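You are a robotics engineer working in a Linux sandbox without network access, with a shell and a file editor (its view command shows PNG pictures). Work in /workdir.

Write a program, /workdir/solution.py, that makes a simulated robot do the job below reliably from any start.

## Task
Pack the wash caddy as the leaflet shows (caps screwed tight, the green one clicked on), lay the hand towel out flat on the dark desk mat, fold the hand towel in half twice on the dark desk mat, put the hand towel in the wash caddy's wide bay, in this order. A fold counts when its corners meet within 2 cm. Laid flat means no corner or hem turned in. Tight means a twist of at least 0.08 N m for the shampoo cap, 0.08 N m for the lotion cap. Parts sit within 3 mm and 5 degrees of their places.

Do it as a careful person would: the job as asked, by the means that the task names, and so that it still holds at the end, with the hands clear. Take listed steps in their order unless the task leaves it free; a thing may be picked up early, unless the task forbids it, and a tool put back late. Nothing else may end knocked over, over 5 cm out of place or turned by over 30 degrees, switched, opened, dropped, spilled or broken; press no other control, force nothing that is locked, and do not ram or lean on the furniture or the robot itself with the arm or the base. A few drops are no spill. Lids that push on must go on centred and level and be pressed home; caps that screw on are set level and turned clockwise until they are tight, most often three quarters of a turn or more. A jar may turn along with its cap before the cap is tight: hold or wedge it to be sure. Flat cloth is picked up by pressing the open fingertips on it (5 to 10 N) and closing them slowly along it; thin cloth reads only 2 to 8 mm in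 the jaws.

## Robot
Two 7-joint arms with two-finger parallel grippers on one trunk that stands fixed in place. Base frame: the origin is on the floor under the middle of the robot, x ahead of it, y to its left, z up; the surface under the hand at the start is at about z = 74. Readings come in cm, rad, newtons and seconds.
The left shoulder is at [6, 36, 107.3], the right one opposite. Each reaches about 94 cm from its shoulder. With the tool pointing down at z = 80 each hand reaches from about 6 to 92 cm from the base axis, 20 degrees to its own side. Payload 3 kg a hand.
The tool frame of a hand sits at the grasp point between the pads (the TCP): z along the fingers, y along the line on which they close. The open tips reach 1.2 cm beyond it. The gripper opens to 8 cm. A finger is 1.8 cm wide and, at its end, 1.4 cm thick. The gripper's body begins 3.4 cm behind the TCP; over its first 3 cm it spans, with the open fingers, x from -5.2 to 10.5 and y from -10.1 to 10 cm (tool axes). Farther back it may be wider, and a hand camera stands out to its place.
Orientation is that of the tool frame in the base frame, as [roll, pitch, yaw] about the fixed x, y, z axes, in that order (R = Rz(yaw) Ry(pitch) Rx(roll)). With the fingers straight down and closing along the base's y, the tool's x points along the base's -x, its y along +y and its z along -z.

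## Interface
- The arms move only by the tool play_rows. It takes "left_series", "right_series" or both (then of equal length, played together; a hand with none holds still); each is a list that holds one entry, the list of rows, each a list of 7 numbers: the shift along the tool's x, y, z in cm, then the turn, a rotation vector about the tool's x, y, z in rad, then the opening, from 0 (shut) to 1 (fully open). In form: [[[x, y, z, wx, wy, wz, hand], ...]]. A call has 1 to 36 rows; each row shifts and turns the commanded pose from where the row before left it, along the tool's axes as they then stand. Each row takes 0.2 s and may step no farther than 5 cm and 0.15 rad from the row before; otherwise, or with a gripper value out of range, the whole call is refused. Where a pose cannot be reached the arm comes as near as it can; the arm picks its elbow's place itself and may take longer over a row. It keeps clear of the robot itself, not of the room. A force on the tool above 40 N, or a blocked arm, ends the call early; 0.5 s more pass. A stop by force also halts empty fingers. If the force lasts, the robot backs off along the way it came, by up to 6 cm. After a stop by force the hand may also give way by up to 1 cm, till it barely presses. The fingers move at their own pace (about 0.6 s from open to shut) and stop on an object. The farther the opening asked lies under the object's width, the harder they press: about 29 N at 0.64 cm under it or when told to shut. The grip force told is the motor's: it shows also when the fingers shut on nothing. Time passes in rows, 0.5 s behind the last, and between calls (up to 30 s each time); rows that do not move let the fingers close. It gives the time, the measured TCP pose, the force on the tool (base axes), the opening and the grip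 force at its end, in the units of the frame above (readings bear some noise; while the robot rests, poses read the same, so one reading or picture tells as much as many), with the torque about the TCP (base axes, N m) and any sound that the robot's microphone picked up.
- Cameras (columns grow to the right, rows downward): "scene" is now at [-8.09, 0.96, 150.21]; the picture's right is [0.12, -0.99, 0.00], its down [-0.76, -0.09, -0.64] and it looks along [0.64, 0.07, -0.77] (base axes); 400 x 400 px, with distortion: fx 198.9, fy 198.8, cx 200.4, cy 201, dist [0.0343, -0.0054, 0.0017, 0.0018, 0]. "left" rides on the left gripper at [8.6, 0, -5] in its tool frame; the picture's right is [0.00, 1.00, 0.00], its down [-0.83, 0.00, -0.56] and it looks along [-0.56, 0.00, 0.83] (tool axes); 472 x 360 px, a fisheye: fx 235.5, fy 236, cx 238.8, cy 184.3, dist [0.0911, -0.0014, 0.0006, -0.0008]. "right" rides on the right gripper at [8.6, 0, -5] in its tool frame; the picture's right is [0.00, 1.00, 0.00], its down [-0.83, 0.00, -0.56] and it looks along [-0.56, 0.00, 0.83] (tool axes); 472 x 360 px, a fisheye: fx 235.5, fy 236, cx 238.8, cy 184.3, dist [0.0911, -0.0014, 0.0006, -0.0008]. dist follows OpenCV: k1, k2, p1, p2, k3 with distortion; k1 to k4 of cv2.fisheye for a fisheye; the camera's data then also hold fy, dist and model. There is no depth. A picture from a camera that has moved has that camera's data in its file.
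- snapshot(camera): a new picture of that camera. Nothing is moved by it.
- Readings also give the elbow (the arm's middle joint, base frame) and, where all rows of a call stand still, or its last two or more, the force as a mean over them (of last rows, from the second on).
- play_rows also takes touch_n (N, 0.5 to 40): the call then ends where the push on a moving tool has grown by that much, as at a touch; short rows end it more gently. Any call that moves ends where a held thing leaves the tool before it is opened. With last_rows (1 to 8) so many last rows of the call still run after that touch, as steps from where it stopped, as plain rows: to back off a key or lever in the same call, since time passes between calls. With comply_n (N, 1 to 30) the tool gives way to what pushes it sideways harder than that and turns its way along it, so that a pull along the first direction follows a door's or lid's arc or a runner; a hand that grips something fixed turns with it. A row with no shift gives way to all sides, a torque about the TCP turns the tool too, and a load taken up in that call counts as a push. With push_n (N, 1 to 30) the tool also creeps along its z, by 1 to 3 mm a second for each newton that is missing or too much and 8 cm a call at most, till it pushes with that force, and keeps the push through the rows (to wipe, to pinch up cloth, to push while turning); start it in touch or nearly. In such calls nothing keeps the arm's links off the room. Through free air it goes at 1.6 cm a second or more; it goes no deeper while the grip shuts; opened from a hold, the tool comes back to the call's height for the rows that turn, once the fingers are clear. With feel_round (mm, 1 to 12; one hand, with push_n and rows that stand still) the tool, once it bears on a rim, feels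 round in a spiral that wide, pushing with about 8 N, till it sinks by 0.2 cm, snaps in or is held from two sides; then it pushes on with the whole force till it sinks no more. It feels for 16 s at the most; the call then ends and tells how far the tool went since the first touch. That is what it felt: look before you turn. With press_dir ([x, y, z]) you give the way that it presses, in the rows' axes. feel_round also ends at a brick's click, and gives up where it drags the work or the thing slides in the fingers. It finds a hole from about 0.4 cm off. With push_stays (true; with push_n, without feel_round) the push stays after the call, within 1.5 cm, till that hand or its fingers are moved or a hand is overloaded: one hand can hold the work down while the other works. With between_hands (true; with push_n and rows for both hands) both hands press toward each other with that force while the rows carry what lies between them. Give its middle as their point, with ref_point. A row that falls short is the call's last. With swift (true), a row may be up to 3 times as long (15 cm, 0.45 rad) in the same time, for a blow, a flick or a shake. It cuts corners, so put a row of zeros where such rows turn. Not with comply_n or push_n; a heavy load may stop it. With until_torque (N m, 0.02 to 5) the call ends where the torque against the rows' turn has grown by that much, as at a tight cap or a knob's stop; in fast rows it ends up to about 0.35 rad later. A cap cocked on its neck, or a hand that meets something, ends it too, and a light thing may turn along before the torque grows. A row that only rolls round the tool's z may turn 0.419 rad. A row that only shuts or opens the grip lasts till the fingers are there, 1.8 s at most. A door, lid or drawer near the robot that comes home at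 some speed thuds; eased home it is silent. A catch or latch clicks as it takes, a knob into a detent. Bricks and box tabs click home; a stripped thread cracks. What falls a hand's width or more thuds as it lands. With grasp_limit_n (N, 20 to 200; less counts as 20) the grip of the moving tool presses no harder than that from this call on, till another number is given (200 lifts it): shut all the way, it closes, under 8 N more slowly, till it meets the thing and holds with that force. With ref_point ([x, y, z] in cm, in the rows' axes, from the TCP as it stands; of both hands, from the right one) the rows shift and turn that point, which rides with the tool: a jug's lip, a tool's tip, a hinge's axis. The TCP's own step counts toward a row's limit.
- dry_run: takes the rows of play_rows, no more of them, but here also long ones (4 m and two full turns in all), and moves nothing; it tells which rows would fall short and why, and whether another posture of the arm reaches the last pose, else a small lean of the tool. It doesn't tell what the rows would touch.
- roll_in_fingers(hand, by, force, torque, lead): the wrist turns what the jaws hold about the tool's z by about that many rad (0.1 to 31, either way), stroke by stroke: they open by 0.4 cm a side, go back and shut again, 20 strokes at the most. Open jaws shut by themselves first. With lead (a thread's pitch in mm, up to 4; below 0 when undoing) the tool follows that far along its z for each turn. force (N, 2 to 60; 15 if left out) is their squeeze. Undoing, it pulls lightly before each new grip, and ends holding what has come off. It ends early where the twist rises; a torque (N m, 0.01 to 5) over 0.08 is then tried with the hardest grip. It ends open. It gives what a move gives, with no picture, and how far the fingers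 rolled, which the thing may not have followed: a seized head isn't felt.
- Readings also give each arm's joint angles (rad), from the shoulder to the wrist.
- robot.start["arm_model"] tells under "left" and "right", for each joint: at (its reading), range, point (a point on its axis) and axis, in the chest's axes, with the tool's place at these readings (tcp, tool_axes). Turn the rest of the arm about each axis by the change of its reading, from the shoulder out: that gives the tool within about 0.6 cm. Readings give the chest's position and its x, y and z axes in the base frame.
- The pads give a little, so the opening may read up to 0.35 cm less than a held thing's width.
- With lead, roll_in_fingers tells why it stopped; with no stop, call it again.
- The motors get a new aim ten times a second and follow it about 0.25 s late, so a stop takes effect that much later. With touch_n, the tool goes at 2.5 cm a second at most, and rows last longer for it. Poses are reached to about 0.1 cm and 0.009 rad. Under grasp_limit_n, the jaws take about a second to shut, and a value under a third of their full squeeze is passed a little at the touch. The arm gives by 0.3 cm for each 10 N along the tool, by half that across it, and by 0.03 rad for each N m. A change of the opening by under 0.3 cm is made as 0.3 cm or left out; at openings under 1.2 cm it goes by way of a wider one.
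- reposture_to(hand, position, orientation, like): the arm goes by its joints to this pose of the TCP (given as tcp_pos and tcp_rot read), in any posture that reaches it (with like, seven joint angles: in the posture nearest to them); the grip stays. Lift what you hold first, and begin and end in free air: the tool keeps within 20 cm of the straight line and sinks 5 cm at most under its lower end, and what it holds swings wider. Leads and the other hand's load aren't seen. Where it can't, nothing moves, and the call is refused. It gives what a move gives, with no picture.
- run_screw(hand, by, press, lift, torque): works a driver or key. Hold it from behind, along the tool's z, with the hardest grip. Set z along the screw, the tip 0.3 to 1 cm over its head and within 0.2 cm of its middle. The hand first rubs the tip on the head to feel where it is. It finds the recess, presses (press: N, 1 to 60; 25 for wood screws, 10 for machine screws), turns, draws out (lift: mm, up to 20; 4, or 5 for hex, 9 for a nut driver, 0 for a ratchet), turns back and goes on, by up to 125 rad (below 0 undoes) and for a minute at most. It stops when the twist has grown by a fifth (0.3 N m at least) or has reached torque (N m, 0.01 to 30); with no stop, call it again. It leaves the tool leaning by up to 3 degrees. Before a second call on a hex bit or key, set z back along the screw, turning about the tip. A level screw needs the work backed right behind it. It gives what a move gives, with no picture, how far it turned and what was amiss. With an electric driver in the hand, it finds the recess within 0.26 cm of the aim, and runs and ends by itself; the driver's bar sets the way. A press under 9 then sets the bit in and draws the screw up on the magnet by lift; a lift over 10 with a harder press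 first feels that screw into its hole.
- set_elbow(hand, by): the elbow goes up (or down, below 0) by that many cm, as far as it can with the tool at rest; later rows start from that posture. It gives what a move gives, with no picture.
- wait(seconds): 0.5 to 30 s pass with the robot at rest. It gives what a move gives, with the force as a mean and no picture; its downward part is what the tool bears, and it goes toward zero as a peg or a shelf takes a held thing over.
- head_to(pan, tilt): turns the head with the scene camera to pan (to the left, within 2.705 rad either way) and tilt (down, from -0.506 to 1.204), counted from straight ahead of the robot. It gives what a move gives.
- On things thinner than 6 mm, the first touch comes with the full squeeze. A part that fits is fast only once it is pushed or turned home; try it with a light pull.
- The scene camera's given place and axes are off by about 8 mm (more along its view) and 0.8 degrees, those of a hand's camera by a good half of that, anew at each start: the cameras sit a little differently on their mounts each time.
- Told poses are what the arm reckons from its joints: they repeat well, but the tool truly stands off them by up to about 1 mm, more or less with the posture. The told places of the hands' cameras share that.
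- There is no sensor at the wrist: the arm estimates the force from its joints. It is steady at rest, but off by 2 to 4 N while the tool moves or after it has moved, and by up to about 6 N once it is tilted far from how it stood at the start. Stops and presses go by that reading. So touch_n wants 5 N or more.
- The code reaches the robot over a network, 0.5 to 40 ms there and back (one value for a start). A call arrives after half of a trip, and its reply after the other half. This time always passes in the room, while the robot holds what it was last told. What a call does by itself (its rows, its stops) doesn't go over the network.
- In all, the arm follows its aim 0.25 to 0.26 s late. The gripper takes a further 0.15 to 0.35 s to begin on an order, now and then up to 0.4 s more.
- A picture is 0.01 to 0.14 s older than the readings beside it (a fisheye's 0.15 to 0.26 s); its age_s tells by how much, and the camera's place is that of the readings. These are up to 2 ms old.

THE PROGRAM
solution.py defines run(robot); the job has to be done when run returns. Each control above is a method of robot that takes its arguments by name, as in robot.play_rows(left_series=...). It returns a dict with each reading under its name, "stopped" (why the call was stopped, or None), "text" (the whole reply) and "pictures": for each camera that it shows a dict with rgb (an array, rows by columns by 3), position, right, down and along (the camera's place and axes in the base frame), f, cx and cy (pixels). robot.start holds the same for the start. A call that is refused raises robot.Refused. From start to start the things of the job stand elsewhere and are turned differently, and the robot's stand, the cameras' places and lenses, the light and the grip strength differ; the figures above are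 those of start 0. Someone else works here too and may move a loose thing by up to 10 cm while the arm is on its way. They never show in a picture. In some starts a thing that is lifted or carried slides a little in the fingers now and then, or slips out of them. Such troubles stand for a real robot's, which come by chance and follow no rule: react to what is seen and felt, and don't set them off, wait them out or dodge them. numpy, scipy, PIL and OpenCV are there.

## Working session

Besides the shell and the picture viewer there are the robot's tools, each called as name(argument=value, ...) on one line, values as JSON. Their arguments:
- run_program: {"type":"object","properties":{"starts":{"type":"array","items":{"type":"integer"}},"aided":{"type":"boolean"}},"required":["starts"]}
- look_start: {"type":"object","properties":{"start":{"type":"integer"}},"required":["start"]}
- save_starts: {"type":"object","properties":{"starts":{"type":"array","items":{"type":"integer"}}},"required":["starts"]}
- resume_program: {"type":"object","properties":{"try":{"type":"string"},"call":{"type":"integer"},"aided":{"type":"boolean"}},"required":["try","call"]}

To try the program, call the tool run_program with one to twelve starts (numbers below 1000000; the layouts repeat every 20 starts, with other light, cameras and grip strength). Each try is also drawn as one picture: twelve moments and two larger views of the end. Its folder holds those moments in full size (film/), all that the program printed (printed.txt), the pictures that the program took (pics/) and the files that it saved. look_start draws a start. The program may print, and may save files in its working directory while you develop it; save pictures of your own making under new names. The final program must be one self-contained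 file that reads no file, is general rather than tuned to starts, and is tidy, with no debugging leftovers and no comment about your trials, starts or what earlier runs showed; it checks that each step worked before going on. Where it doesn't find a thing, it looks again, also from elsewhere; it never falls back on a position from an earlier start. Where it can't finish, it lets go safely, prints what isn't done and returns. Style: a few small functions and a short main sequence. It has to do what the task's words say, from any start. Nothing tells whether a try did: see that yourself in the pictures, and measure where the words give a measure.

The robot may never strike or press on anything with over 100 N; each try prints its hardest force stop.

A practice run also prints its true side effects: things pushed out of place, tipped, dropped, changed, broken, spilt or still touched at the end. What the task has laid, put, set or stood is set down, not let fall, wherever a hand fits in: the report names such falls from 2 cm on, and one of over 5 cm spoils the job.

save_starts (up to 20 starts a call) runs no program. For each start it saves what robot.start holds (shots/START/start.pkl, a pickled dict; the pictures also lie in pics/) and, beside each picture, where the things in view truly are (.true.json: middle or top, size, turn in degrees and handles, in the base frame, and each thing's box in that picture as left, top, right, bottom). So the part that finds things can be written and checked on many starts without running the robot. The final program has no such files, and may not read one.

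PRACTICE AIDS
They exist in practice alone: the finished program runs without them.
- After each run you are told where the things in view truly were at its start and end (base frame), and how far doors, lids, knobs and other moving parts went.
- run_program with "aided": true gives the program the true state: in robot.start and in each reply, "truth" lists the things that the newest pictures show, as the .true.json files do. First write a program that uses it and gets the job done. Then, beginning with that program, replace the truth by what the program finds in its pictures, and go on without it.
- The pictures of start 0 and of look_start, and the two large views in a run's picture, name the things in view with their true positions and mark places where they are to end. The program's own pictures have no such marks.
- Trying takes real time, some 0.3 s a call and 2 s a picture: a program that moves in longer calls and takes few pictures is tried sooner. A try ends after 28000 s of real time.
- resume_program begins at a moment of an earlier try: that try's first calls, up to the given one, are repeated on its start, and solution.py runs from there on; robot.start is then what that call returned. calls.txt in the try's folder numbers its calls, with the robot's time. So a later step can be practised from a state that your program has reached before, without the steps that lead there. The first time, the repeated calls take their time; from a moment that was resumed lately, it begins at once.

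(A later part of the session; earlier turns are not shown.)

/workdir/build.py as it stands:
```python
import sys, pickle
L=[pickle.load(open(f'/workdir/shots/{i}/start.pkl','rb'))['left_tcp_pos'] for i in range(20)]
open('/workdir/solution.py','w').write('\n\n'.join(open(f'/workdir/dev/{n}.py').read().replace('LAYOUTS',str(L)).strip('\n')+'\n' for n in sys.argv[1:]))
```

```bash
cd /workdir && cat dev/toweldo.py
```

```text
# ---------------------------------------------------------------- handling the towel

CLOTH_GRIP = TABLE + TIP + 0.13  # the TCP's height with the fingertips just off the mat
INSET = 1.6  # a hem is gripped this far from its corner
HEM_GRIPS = {1: (5.0, 3.5, 0.085, 0.13), 2: (6.0, 4.3, 0.13, 0.2), 4: (7.0, 5.3, 0.2, 0.32)}  # layers: opening, bite, leans

TRIES = {"hem": 3, "diagonal": 1, "faint hem": 1, "tip": 3, "middle": 1}  # how often in a row a way of spreading is worth trying

Desk = namedtuple("Desk", "near left caddy")  # the mat's near and left edges, and the middle of the caddy's left rim
Grip = namedtuple("Grip", "hand start end opening")  # the poses before and after the fingers close


def is_clear(desk, p):
    """Whether the hand's body keeps off the caddy and off what stands behind that."""
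    body = p[:3] + np.array([(10.5, 3, -3.4), (10.5, -3, -3.4), (3.2, 10, -3.4), (3.2, -10, -3.4), (-3.2, 10, -3.4),
                             (-3.2, -10, -3.4), (-5.2, 0, -3.4), (0, 5, 1), (0, -5, 1)]) @ tool_axes(p).T
    x, y = (body[:, :2] - desk.caddy).T
    return not np.any(((y < 0.8) & (body[:, 2] < CADDY_RIM + 0.8)) | ((y < 10.5) & (x > 16)))


def first_grip(desk, hand, yaw, opening, start, end):
    """The grip that closes across yaw, turned round or pitched as far as reach and room need; or None."""
    arm = start[:2] - hand.shoulder[:2]
    best = P['aside'] * np.sign(toward(yaw) @ left_of(arm)) * (norm(arm) < 50)  # close in, an upright hand would straighten the wrist
    for pitch, half_turns in product(sorted(np.arange(-0.35, 0.36, 0.05), key=lambda a: abs(a - best)), (0, -1, 1)):
        poses = [p + pose((0, 0), 0, yaw + np.pi * half_turns, pitch * toward(yaw)) for p in (start, end)]
        if all(hand.reaches(p) and is_clear(desk, p) for p in poses):
            return Grip(hand, *poses, opening)


def tip_grip(desk, hand, tip):
    """Pinches up a ridge that runs out into the tip."""
    p = pose(tip.point + tip.inward * (2.6 if tip.square else 2.2), CLOTH_GRIP)
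    return next(filter(None, (first_grip(desk, hand, heading(tip.inward) + by, 4.0, p, p) for by in (0, 0.3, -0.3, 0.6, -0.6))), None)


def hem_grip(desk, hand, point, outward, yaw, layers=1):
    """One finger holds the cloth down while the other, on the mat, scoops the hem up against it."""
    opening, bite, lean, last_lean = P.get(f'g{layers}', HEM_GRIPS[layers])
    return first_grip(desk, hand, yaw, opening, pose(point + outward * (opening / 2 - bite), CLOTH_GRIP, 0, lean * outward),
                      pose(point - outward * bite, CLOTH_GRIP, 0, last_lean * outward))


def park(hand, desk):
    """Takes the hand out of the other's way: the right one beyond the caddy, the left one to the mat's end."""
    here = hand.pose
    x = max(desk.caddy[0] - 3, 42)
    y = desk.left - 10 if hand.name == "left" else desk.caddy[1] - 34
    if norm(here[:2] - (x, y)) > 12 or here[2] < TABLE + 20:
        hand.go(hand.eased(shifted(here, z=5)), hand.eased(pose((x, here[1]), TABLE + 24, here[3])), hand.eased(pose((x, y), TABLE + 26)))


def approach(grip, desk):
    hand, goal = grip.hand, grip.start
    over = pose((min(goal[0], max(desk.caddy[0], 45)), goal[1]), TABLE + 20, goal[3])
    hand.go(hand.eased(over), hand.eased(shifted(goal, z=9)), hand.eased(shifted(goal, z=5)), opening=grip.opening)


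def close_on_cloth(hand, start, end, opening):
    """Presses the open fingertips on the cloth and closes them slowly along it."""
    lowest = shifted(start, z=0.9 * norm(start[4:]) * np.all(start == end) - 0.5 * np.any(start != end))
    astride = hand.touch(lowest, 5) < lowest[2] + 0.12 and np.all(start == end)  # both fingers are beside a narrow tip
    push = {} if astride else {"push_n": max(7, 1.25 * opening), "press_dir": (-tool_axes(start)[2]).tolist()}
    hand.go(rest=2, **push)
    start, end = hand.pose, hand.pose + end - start
    for _ in range(3):
        shares = np.minimum(np.arange(opening - hand.gap + 0.5, opening + 1.75, 0.5) / opening, 1)
        try:
            return hand.go(*(start + share * (end - start) for share in shares), opening=opening * (1 - shares), **push)
        except Trouble as trouble:
            log('SNAG', trouble)
    raise Trouble("the fingertips catch on the mat")


def pinch(desk, grips, come=True):
    for grip in grips * come:
        approach(grip, desk)
    for grip in grips:
        close_on_cloth(*grip)
    hands = [grip.hand for grip in grips]
    hands[0].rig.go({hand: [hand.eased(shifted(hand.pose, z=1.5))] for hand in hands}, step=0.75, rest=1)
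    log('PINCH', [hand.gap for hand in hands])
    if not all(hand.holds for hand in hands):
        raise Trouble("the pinch got no cloth")


def let_go(rig, opening=5.0, leave=(0.0, 0.0)):
    """Sets down what the hands hold of the towel, opens them and lifts them off."""
    hands = [hand for hand in (rig.left, rig.right) if hand.opening == 0]
    for hand in hands:
        if hand.holds and hand.pose[2] > TABLE + 6:
            hand.touch(hand.eased(pose(hand.pose, TABLE + 5, hand.pose[3])), 10)
        elif hand.pose[2] < CLOTH_GRIP + 0.3:
            hand.go(shifted(hand.pose, z=1))
    if hands:
        rig.go({hand: [hand.pose] for hand in hands}, opening=opening, rest=2)
        rig.go({hand: [hand.eased(shifted(hand.pose, leave, 5))] for hand in hands}, step=2.0)


def carry(rig, ways, **options):
    rig.go({hand: [hand.eased(p) for p in way] for hand, way in ways.items()}, **options)
    if not all(hand.holds for hand in ways):
        raise Trouble("the towel slipped out of the fingers")


def find_desk(rig, kit):
    """Finds the mat's edges from several sides, which also tells the errors of the left hand's camera."""
    hand = rig.left
    middle = find_with_head(rig, towel_middle)
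    views = [hand.look(hand.eased(pose(middle + [0, 9], TABLE + 32, 0.0, (0.38, 0.0))), opening=8)]
    corner = rough_mat_corner(views[0], middle)
    for x, y, yaw in ((22, -14, 1.3), (20, -16, -0.1), (18, -22, -1.5), (15, -17, -2.7)):
        views.append(hand.look(hand.eased(pose(corner + [x, y], TABLE + 17, yaw, 0.2 * toward(yaw)))))
    return Desk(*fit_mat(views, corner), placed([0, 24.25, 0], kit["caddy"])[:2])


def see_towel(rig, desk, height=TABLE + 0.3):
    """The towel from above, with the hands clear of it."""
    hand = rig.left
    park(rig.right, desk)
    low, high = np.array([desk.near - 4, desk.caddy[1] - 8]), np.array([desk.near + 50, desk.left + 4])
    middle = np.array([desk.near + 25, desk.left - 28])
    view = hand.look(*route(hand, pose(middle, TABLE + 32, 0.0, (0.38, 0.0)), 0)[1:], opening=8)
    hand.unwind()
    rig.right.unwind()
    towel = Towel(view, low, high, height)
    spy_towel(rig, view, towel, desk)
    return towel


def work_line(rig, desk):
    """Where the flat towel's near right corner is to lie, and the way its near hem runs, so that both hands get at it."""
    for skew in np.arange(0, 0.25, 0.01):
        corner, along = np.array([desk.near + 3.5, desk.caddy[1] + 13 + 20 * skew]), toward(np.pi / 2 - skew)
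        if norm(corner + (LONG - INSET) * along - rig.left.shoulder[:2]) > 31:
            break
    return corner, along


def hang_and_drag(rig, desk, grip, tip):
    """Lifts the towel by one tip and draws it out into a strip."""
    hand = grip.hand
    first, last = np.array([desk.near + 34, desk.left - 9]), np.array([desk.near + 10, desk.caddy[1] + 14])
    pinch(desk, [grip])
    yaw = grip.end[3] + wrap(heading(first - last) - heading(tip.inward))
    yaw = min(yaw + np.array([-2, 0, 2]) * np.pi, key=lambda a: abs(a - np.mean(hand.yaws(last))))
    way = [pose(first + share * (last - first), TABLE + z, yaw) for share, z in ((0, 53), (0, 48), (0.57, 22), (0.87, 8), (1, 2))]
    carry(rig, {hand: [shifted(hand.pose, z=14), *way]})
    let_go(rig, 4.0)


def stretch_and_lay(rig, desk, grips, span, depth, start, along):
    """Lifts the towel by two corners, pulls it taut to about span and draws it out depth cm away from the robot.

    Its trailing side is to lie on the line that runs from start, below the right hand, along.
    """
    pinch(desk, grips)
    right, left = rig.right, rig.left
    across = left.pose[:2] - right.pose[:2]
    yaws = {hand: hand.pose[3] + wrap(heading(along) - heading(across)) for hand in (right, left)}

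    def both(width, *stations):
        return {hand: [pose(start + (span + side * width) / 2 * along - x * left_of(along), TABLE + z, yaws[hand]) for x, z in stations]
                for hand, side in ((right, -1), (left, 1))}

    top = (-2.5, depth + 3.5)
    carry(rig, {hand: [shifted(hand.pose, z=10)] for hand in (right, left)})
    carry(rig, both(min(norm(across), span) - 2, top), rest=2)
    carry(rig, both(span + 2.5, top), step=0.5, touch_n=6)
    width = norm(left.pose[:3] - right.pose[:3]) - P['slack']
    log('TAUT', width + 1)
    carry(rig, both(width, (-2.5, depth - 0.5), (0.38 * depth, 0.68 * depth), (0.8 * depth, 7), (depth, 2.3)), step=3)
    let_go(rig)


def long_hems(towel):
    """The pairs of tips, right one first, between which a long hem may lie, with the share of it that shows."""
    for pair in combinations(towel.tips, 2):
        a, b = sorted(pair, key=lambda tip: tip.point[1])
        if towel.spread > 0.5 and 34 < norm(a.point - b.point) < LONG + 3 and (a.square or b.square):
            yield a, b, towel.edge_between(a.point, b.point)


def hem_grips(rig, desk, towel, a, b):
    """The grips of the right and the left hand at the ends of a hem."""
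    along = unit(b.point - a.point)
    outward = left_of(along) * np.sign(left_of(along) @ (a.point - towel.middle))
    return [hem_grip(desk, hand, tip.point + INSET * way, outward, heading(way)) if tip.square else tip_grip(desk, hand, tip)
            for hand, tip, way in ((rig.right, a, along), (rig.left, b, -along))]


def hem_moves(rig, desk, towel, name, least):
    """Lays the towel anew by a long hem of which at least that share shows; clean and near ones first."""
    corner, along = work_line(rig, desk)
    hems = [(min(shows, 0.75) + a.square * b.square / 10 - (a.point + b.point)[0] / 2000, a, b) for a, b, shows in long_hems(towel) if shows > least]
    for _, a, b in sorted(hems, key=lambda hem: -hem[0]):
        grips = hem_grips(rig, desk, towel, a, b)
        if all(grips):
            yield name, partial(stretch_and_lay, rig, desk, grips, LONG - 2 * INSET, SHORT - 2, corner + INSET * along, along)


def diagonal_moves(rig, desk, towel):
    """Stretches a strip by its ends, which lays two flaps open."""
    start = np.array([desk.near + 3, desk.caddy[1] + 12.5])
    along = unit(np.array([max(start[0] + 2, 36), start[1] + 45]) - start)
    for pair in sorted(combinations(towel.tips, 2), key=lambda pair: -norm(pair[0].point - pair[1].point)):
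        a, b = sorted(pair, key=lambda tip: tip.point[1])
        grips = [tip_grip(desk, rig.right, a), tip_grip(desk, rig.left, b)]
        if norm(a.point - b.point) > LONG + 2 and b.point[1] - a.point[1] > 25 and all(grips):
            yield "diagonal", partial(stretch_and_lay, rig, desk, grips, 45.0, 21.0, start, along)


def hanging_moves(rig, desk, towel, stale):
    """Hangs the towel by a tip that stands far out, though not by one just let go at the stale places."""
    def promise(tip):
        return norm(tip.point - towel.middle) + tip.square - 30 * any(norm(tip.point - place) < 7 for place in stale)

    middle = Tip(towel.middle, toward(1.0), np.pi, False)
    for tip in [*sorted(towel.tips, key=promise, reverse=True), middle]:
        if grip := tip_grip(desk, rig.left, tip):
            yield "middle" if tip is middle else "tip", partial(hang_and_drag, rig, desk, grip, tip)


def quad(towel):
    """The four corners: near right, far right, far left, near left."""
    box = cv2.boxPoints(cv2.minAreaRect(np.float32(towel.outline)))
    box = box[np.argsort([heading(p - towel.middle) for p in box])]
    tips = np.array([tip.point for tip in towel.tips]).reshape(-1, 2)
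    return np.array([tips[norm(tips - p).argmin()] if np.any(norm(tips - p) < 3) else p for p in box])


def is_flat(towel):
    corners = quad(towel)
    sides = norm(np.roll(corners, -1, axis=0) - corners)
    log('FLAT?', sides, towel.spread, [t.square for t in towel.tips], towel.creases(0.7))
    return (len(towel.tips) == 4 and all(tip.square for tip in towel.tips) and towel.spread > 0.96
            and np.all(np.abs(sides - [SHORT, LONG, SHORT, LONG]) < 1.2) and towel.creases(0.7) < 3)


def fold_grips(rig, desk, towel):
    """The grips for the first fold, if the towel lies flat and where the hands can fold it."""
    if not is_flat(towel):
        return None
    corners = quad(towel)
    a, b = (Tip(point, None, np.pi / 2, True) for point in corners[[0, 3]])
    grips = hem_grips(rig, desk, towel, a, b)
    corner, along = work_line(rig, desk)
    return all(grips) and norm(corners[[0, 3]] - [corner, corner + LONG * along]).max() < 7 and grips


def spread_out(rig, desk):
    """Lays the towel out flat; gives it as it then lies."""
    past, stale = [], []
    for _ in range(10):
        towel = see_towel(rig, desk)
        if fold_grips(rig, desk, towel) and all('hem' in m for m in past[-P['lays']:]):
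            return towel
        moves = [*hem_moves(rig, desk, towel, "hem", 0.75), *diagonal_moves(rig, desk, towel),
                 *hem_moves(rig, desk, towel, "faint hem", 0.42), *hanging_moves(rig, desk, towel, stale)]
        if not moves:
            raise Trouble("the towel is out of reach")
        name, move = next((entry for entry in moves if past[-TRIES[entry[0]]:] != [entry[0]] * TRIES[entry[0]]), moves[-1])
        log('MOVE', name, [m[0] for m in moves])
        try:
            move()
            past.append(name)
            stale = [hand.pose[:2] for hand in (rig.left, rig.right)]
        except Trouble as trouble:
            print(trouble); log('TROUBLE', trouble)
            let_go(rig)
    raise Trouble("the towel does not come flat")


def fold_lengthwise(rig, desk, towel):
    """Both hands lay the near hem on the far one."""
    corners = quad(towel)
    grips = fold_grips(rig, desk, towel)
    along = unit(corners[2] - corners[1])
    away = -left_of(along)
    if P['dab']:
        for grip in grips:
            approach(grip, desk)
            p = shifted(grip.start, -3.2 * away)
            grip.hand.go(shifted(p, z=2)); grip.hand.touch(shifted(p, z=-0.5), 5); grip.hand.go(rest=3, push_n=8); grip.hand.go(shifted(p, z=2), shifted(grip.start, z=2))
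        spy_cloth('DAB', rig.right, rig.left)
    pinch(desk, grips, not P['dab'])
    spy_cloth('G1', rig.right, rig.left)
    span = norm(rig.left.pose[:2] - rig.right.pose[:2]) + P['spread']
    ways = {}
    for grip, side in zip(grips, (-1, 1)):
        first, last = grip.hand.pose[:2], corners[1:3].mean(axis=0) + (side * span / 2 - P['shift1']) * along - P['short1'] * away
        ways[grip.hand] = [pose(first + share * (last - first), TABLE + z, grip.end[3], (grip.end[4:] @ along) * along + lean * away)
                           for share, z, lean in ((0.3, 9.5, 0), (0.55, 10.5, P['lean1'] / 2), (0.8, 7.5, P['lean1']), (1, P['z1'], P['lean1']))]
    carry(rig, ways, step=1.5, rest=2)
    spy_cloth('REL1', rig.right, rig.left)
    let_go(rig, P['open1'])


def end_point(towel, corners, end, depth):
    """The point of the strip's right (0) or left (3) end that lies depth from its closed side."""
    across = left_of(unit(corners[0] - corners[3]))
    offsets = towel.outline - corners[end]
    return towel.outline[(np.abs(offsets @ across - depth) < 1.5) & (norm(offsets) < depth + 6)].mean(axis=0)


def fold_crosswise(rig, desk, towel):
    """The left hand lays the left end on the right one."""
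    corners = quad(towel)
    start, goal = (end_point(towel, corners, end, P['in2']) for end in (3, 0))
    way = unit(goal - start)
    log('ENDS', start, goal, corners)
    grip = hem_grip(desk, rig.left, start, -way, heading(left_of(way)), 2)
    if not grip:
        raise Trouble("the towel's end is out of reach")
    pinch(desk, [grip])
    spy_cloth('G2', rig.left)
    first, last = rig.left.pose[:2], goal - P['short2'] * way - P['lat2'] * left_of(way)
    carry(rig, {rig.left: [pose(first + share * (last - first), TABLE + z, grip.end[3], lean * way) for share, z, lean in
                           ((0.35, 13.5, 0.6), (0.6, 14.5, 1.0), (0.87, 10.5, 1.0), (1, P['z2'], P['lean2']))]}, step=1.5, rest=2)
    spy_cloth('REL2', rig.left)
    let_go(rig, 7.0, 2 * way)


def is_folded(towel, size):
    log('FOLDED?', towel.size(), towel.spread, towel.creases(2.2))
    return np.all(np.abs(towel.size() - size) < 2.5) and towel.creases(2.2) < 12


def put_in_bay(rig, desk, kit, towel):
    """The left hand pinches up a ridge near the packet's closed end, draws the packet out in the bay and spreads the ridge."""
    hand, corners, opening = rig.left, quad(towel), P['o3']
    end, other = corners[2:].mean(axis=0), corners[:2].mean(axis=0)
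    way = unit(end - other)
    heel = end - (P['d3'] + opening) * way - P['lat3'] * left_of(way)
    grip = first_grip(desk, hand, heading(left_of(way)), opening, pose(heel + opening / 2 * way, CLOTH_GRIP), pose(heel + 0.5 * way, CLOTH_GRIP))
    if not grip:
        raise Trouble("the packet is out of reach")
    pinch(desk, [grip])
    spy_cloth('G3', hand)
    bay, along = placed([*BAY, 0], kit["caddy"])[:2], toward(kit["caddy"][3])
    here, yaw = hand.pose, grip.end[3] + wrap(heading(along) - heading(way))
    last = bay + (11.5 - P['d3'] - opening + 0.8) * along - (P['lat3'] - 0.5) * left_of(along)
    carry(rig, {hand: [pose(here[:2] - s * way, TABLE + z, here[3]) for s, z in ((2, 8.5), (6, 15.5), (7, 24))]}, step=2)
    carry(rig, {hand: [pose(last - P['drag'] * along, TABLE + 24, yaw)]}, step=2.5, rest=2)
    spy_cloth('H3', hand)
    carry(rig, {hand: [pose(last - share * P['drag'] * along, TABLE + z, yaw) for share, z in P['path3']]}, step=1.3)
    hand.touch(hand.eased(pose(last, TABLE + 2.6, yaw)), 8)
    push = {"push_n": 8, "press_dir": (-tool_axes(hand.pose)[2]).tolist()}
    hand.go(rest=6, **push)
    spy_cloth('REL3', hand)
    widths, here = np.linspace(hand.gap, opening, 12), hand.pose
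    hand.go(*(shifted(here, (width - widths[0]) / 2 * along) for width in widths), opening=widths, rest=2, **push)
    hand.go(hand.eased(shifted(hand.pose, z=6)), step=2)


def stow_towel(rig, kit):
    desk = find_desk(rig, kit)
    log('DESK', desk, rig.left.mount.round(3).tolist())
    towel = spread_out(rig, desk)
    fold_lengthwise(rig, desk, towel)
    towel = see_towel(rig, desk, TABLE + 0.7)
    is_folded(towel, (SHORT / 2, LONG))
    fold_crosswise(rig, desk, towel)
    towel = see_towel(rig, desk, TABLE + 1.2)
    is_folded(towel, (SHORT / 2, LONG / 2))
    put_in_bay(rig, desk, kit, towel)
    bay = placed([*BAY, 0], kit["caddy"])[:2]
    view = rig.left.look(*route(rig.left, pose(bay, TABLE + 22, -1.2, 0.3 * toward(-1.2)), 0), opening=8)
    spy_towel(rig, view, Towel(view, bay - 18, bay + 18, TABLE + 2), desk)
```

```bash
cd /workdir && cat dev/towelsee.py; cat dev/mt.py; cat dev/dbg.py; cat var.sh
```

```text
# ---------------------------------------------------------------- finding the mat and the towel

LONG, SHORT = 41.7, 27.5  # the towel's sides
CELL = 0.2  # the spacing of a view from above

Tip = namedtuple("Tip", "point inward angle square")  # square: a clean corner of the cloth


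def towel_middle(view):
    places = grid((60, 10), 60, 1.0)
    cloth = share_seen([view], [view.mask("orange")], places, [TABLE + 2])
    lit = np.nan_to_num(view.at(view.hsv[..., 2], level(places, TABLE + 2)))
    score, middle = peak(gaussian_filter(cloth * lit, 5), places)
    return middle if score > 0.2 * np.median(view.hsv[..., 2]) else None


def rough_mat_corner(view, middle):
    """The mat's near left corner: where it first turns bright on the way out from the towel."""
    steps, across = np.arange(0, 55, 0.25), np.arange(-14, 14, 1.0)
    corner = []
    for way in np.array([(-1, 0), (0, 1)]):
        points = level(middle + steps[:, None, None] * way + across[:, None] * left_of(way), TABLE)
        light = np.median(np.nan_to_num(view.at(view.rgb[..., 2], points)), axis=1)
        rise = light[6:] - light[:-6]
        if rise.max() < 0.3 * np.median(light[:60]):
            raise Trouble("cannot see the edge of the mat")
        corner.append(middle + steps[3 + np.argmax(rise)] * way)
    return np.array([corner[0][0], corner[1][1]])


def fit_mat(views, corner):
    """Fits the mat's near and left edges, and the camera's errors with them; gives their corner."""
    edge = np.array([(0, -y, 0) for y in range(2, 60)] + [(x, 0, 0) for x in range(2, 38)], float)
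    outward = np.where(edge[:, :1] > 0, (0, 1, 0), (-1, 0, 0))
    start = values = np.r_[views[0].mount, corner, TABLE, 0]

    def misfit(values):
        return np.concatenate([np.sum((view.project(placed(points, values[8:]), values[:8]) - edges) * normals, axis=1)
                               for view, points, normals, edges in marks])

    for width in (20, 12, 6, 3):
        marks = []
        for view in views:
            here, out, along = (view.project(placed(edge + 0.1 * way, values[8:])) for way in (0, outward, np.cross(outward, (0, 0, 1))))
            normals = left_of(unit(along - here))
            normals *= np.sign(np.sum(normals * (out - here), axis=1))[:, None]
            edges, found = colour_edges(view, "dark", here, normals, width)
            marks.append((view, edge[found], normals[found], edges[found]))
        values = robust_fit(misfit, values, start, np.r_[MOUNT_SLACK, 2, 2, 0, 0.05], width / 6)
        views[0].mount[:] = values[:8]
    return values[8:10]


class Towel:
    """The towel as a view from above shows it within a box of the table: outline, tips and dark lines."""

    def __init__(self, view, low, high, height=TABLE + 0.3):
        places = grid((low + high) / 2, np.max(high - low) / 2, CELL)
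        self.origin = places[0, 0]
        orange, hue, light = (np.nan_to_num(view.at(image, level(places, height)))
                              for image in (view.contrast("orange"), view.mask("orange"), view.rgb[..., 0]))
        inside = (hue > 0.5) & np.all((places > low) & (places < high), axis=-1)
        if inside.sum() * CELL ** 2 < 60:
            raise Trouble("cannot see the towel")
        cloth = np.uint8(inside & (orange > 0.4 * np.median(orange[inside])))
        contour = max(cv2.findContours(cloth, cv2.RETR_EXTERNAL, cv2.CHAIN_APPROX_NONE)[0], key=cv2.contourArea)
        cloth = cv2.fillPoly(np.zeros_like(cloth), [contour], 1)
        self.depth = cv2.distanceTransform(cloth, cv2.DIST_L2, 5) * CELL - cv2.distanceTransform(1 - cloth, cv2.DIST_L2, 5) * CELL
        self.spread = cloth.sum() * CELL ** 2 / (LONG * SHORT)
        self.middle = places[cloth > 0].mean(axis=0)
        light = gaussian_filter(light, 0.8)
        self.lines = (1 - light / np.maximum(cv2.morphologyEx(light, cv2.MORPH_CLOSE, np.ones((9, 9))), 1)) * (self.depth > 0.7)
        self.outline = self.even(self.origin + gaussian_filter(contour[:, 0, ::-1] * CELL, (1, 0), mode="wrap"))
        self.tips = list(self.find_tips())

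    @staticmethod
    def even(ring):
        """The ring, anticlockwise and in steps of one cell."""
        ring = ring if cv2.contourArea(np.float32(ring), oriented=True) > 0 else ring[::-1]
        run = np.r_[0, np.cumsum(norm(np.diff(ring, axis=0)))]
        return np.transpose([np.interp(np.arange(0, run[-1], CELL), run, axis) for axis in ring.T])

    def find_tips(self, reach=20):
        ring = self.outline
        back, ahead = unit(np.roll(ring, reach, axis=0) - ring), unit(np.roll(ring, -reach, axis=0) - ring)
        angles = (heading(back.T) - heading(ahead.T)) % (2 * np.pi)
        for i in np.flatnonzero((angles == minimum_filter1d(angles, 2 * reach, mode="wrap")) & (angles < 2.3)):
            (a, b), (c, d) = (ring.take(i + side * np.array([9, 30]), axis=0, mode="wrap") for side in (-1, 1))
            square = abs(unit(b - a) @ unit(d - c)) < 0.3
            apex = a + (b - a) * (left_of(d - c) @ (c - a)) / (left_of(d - c) @ (b - a)) if square else ring[i]
            square = square and norm(apex - ring[i]) < 0.9
            yield Tip(apex if square else ring[i], unit(back[i] + ahead[i]), angles[i], square)

    def at(self, image, points):
        return np.nan_to_num(sample(image, (points - self.origin)[..., ::-1] / CELL), nan=-1)

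    def edge_between(self, a, b):
        """The share of the way from a to b along which an edge of the cloth shows, outlined or as a dark line."""
        points = np.linspace(a, b, 80)[6:-6, None] + np.arange(-1.4, 1.5, CELL)[:, None] * left_of(unit(b - a))
        line = uniform_filter(self.at(self.lines, points), (5, 1)).max(axis=1) > 0.035
        depth = self.at(self.depth, points)
        return np.mean(line | ((depth.min(axis=1) < 0) & (depth.max(axis=1) > 0)))

    def creases(self, margin):
        """The area of the dark lines farther than margin from the outline."""
        return np.sum((self.lines > 0.06) & (self.depth > margin)) * CELL ** 2

    def size(self):
        return np.sort(cv2.minAreaRect(np.float32(self.outline))[1])
P = {}
def run(robot):
    rig = Rig(Spy(robot))
    V = VARIANT
    P.update(V['base']); P.update(V.get(layout(robot), {})); log('P', P)
    c = rig.robot.truth['wash caddy']['centre']
    try:
        stow_towel(rig, {'caddy': np.array([c[0], c[1] - 9.75, CADDY_FLOOR, 0])})
    except Trouble as t:
        log('GIVE UP', t); print('give up', t)


import time as _time, json as _json
_LOG = []
def log(*a):
    s = ' '.join(str(np.round(x, 2).tolist()) if isinstance(x, (np.ndarray, float, np.floating)) else str(x) for x in a)
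    with open('log.txt', 'a') as f: f.write(s + '\n')
_LAY = LAYOUTS
def layout(robot):
    return int(np.argmin([np.abs(np.array(l) - robot.start['left_tcp_pos']).sum() for l in _LAY]))
class Spy:
    def __init__(s, r): s._r = r; s.start = r.start; s.Refused = r.Refused; s.n = 0; s.t0 = _time.time(); s.truth = {t['name']: t for t in r.start.get('truth', [])}
    def __getattr__(s, name):
        def f(**kw):
            r = getattr(s._r, name)(**kw); s.n += 1
            if name == "snapshot":
                s.truth.update({t['name']: t for t in r.get('truth', [])}); log(f'  #{s.n} snap', kw['camera']); return r
            hs = [h for h in ('left', 'right') if h + '_series' in kw or kw.get('hand') == h]
            o = {k: (np.round(v, 2).tolist() if not isinstance(v, str) else v) for k, v in kw.items() if not k.endswith('series') and k != 'hand'}
            if 't' not in r: log(f'  #{s.n}', name, r['text']); return r
            known = tuple(['t:', 'left_', 'right_', 'chest', 'head', 'left joints', 'right joints'])
            extra = [l for l in r['text'].split('\n') if not l.startswith(known)]
            log(f'  #{s.n} t={r["t"]} r={_time.time()-s.t0:.0f}', '' if name == 'play_rows' else name, o or '', *[f'{h[0]}:p{r[h+"_tcp_pos"]} F{r[h+"_ft_force"]} g{r[h+"_finger_gap"]} q{np.round(r[h+"_joint angles"],1).tolist()}' for h in hs], *[e[:300] for e in extra])
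            return r
        return f
NAMES={('bottle','pink'):'shampoo bottle',('bottle','green'):'mist bottle',('bottle','blue'):'lotion bottle',('cap','pink'):'shampoo cap',('cap','green'):'mist cap',('cap','blue'):'lotion cap'}
def spy_kit(hand, kit):
    T = hand.rig.robot.truth; out = {}
    for k, v in kit.items():
        n = 'wash caddy' if k == 'caddy' else NAMES[k]
        t = np.zeros(2) if n not in T else np.array(T[n]['centre'][:2]) + ([0, -9.75] if k == 'caddy' else 0)
        out[k if k == 'caddy' else k[0][0] + k[1][0]] = np.r_[v[:2] - t, v[2:3 if k[0] == 'cap' else 4]].round(2).tolist()
    log('KIT', out, hand.mount.round(3).tolist())
def spy(hand, what, thing, p):
    T = hand.rig.robot.truth
    if T:
        hand.rig.robot.snapshot(camera=hand.name); log('SPY', what, thing, p, T[NAMES[thing]]['centre'], T[NAMES['bottle', thing[1]]]['centre'])
def draw(v,T,c,r=34,px=0.25):
    g=grid(c,r,px); im=np.stack([np.nan_to_num(v.at(v.rgb[...,k],level(g,74.3))) for k in (2,1,0)],-1); im=np.uint8(np.clip(im[::-1,::-1],0,255)).copy()
    P=lambda p:(int(len(g)-1-(p[1]-g[0,0,1])/px),int(len(g)-1-(p[0]-g[0,0,0])/px))
    if T is None: return im
    im[T.at(T.lines,g)[::-1,::-1]>0.06]=(255,0,0)
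    for t in T.tips: cv2.circle(im,P(t.point),4,(0,255,0) if t.square else (0,0,255),1); cv2.line(im,P(t.point),P(t.point+3*t.inward),(255,255,255),1)
    for a,b in combinations(T.tips,2):
        d=norm(a.point-b.point)
        if 34<d<44.5 and T.edge_between(a.point,b.point)>0.45: cv2.putText(im,f'{d:.0f}/{T.edge_between(a.point,b.point):.2f}',P((a.point+b.point)/2+[0,8]),0,.4,(255,255,0),1)
    cv2.putText(im,f'{T.spread:.2f} {T.size().round(1)} c{T.creases(1.0):.1f} {T.creases(2.2):.1f}',(4,len(g)-6),0,.45,(255,255,255),1)
    return im
_NT = [0]
def spy_towel(rig, view, towel, desk):
    _NT[0] += 1
    c = desk.caddy + [0, 30.5] if towel.middle[1] > desk.caddy[1] else towel.middle
    cv2.imwrite(f'top{_NT[0]:02d}.png', draw(view, towel, c))
    t = rig.robot.truth.get('hand towel', {})
    log('LEAF', rig.robot.truth.get('wash caddy leaflet', {}).get('centre'), rig.robot.truth.get('wash caddy', {}).get('centre'))
    log('TOP', _NT[0], round(towel.spread, 2), [(x.point.round(1).tolist(), int(x.square)) for x in towel.tips], t.get('own_corners'), t.get('lies_open'))
def spy_cloth(tag, *hands):
    for h in hands:
        if h.rig.robot.truth: h.rig.robot.snapshot(camera=h.name)
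    log(tag, [h.pose.round(2).tolist() for h in hands], hands[0].rig.robot.truth.get('hand towel', {}).get('own_corners'))
#!/bin/bash
# var.sh 'dict' files...
v="$1"; shift; python3 build.py "$@"; python3 - "$v" <<'P'
import sys; s=open('/workdir/solution.py').read().replace('VARIANT',sys.argv[1]); open('/workdir/solution.py','w').write(s)
P
date
```

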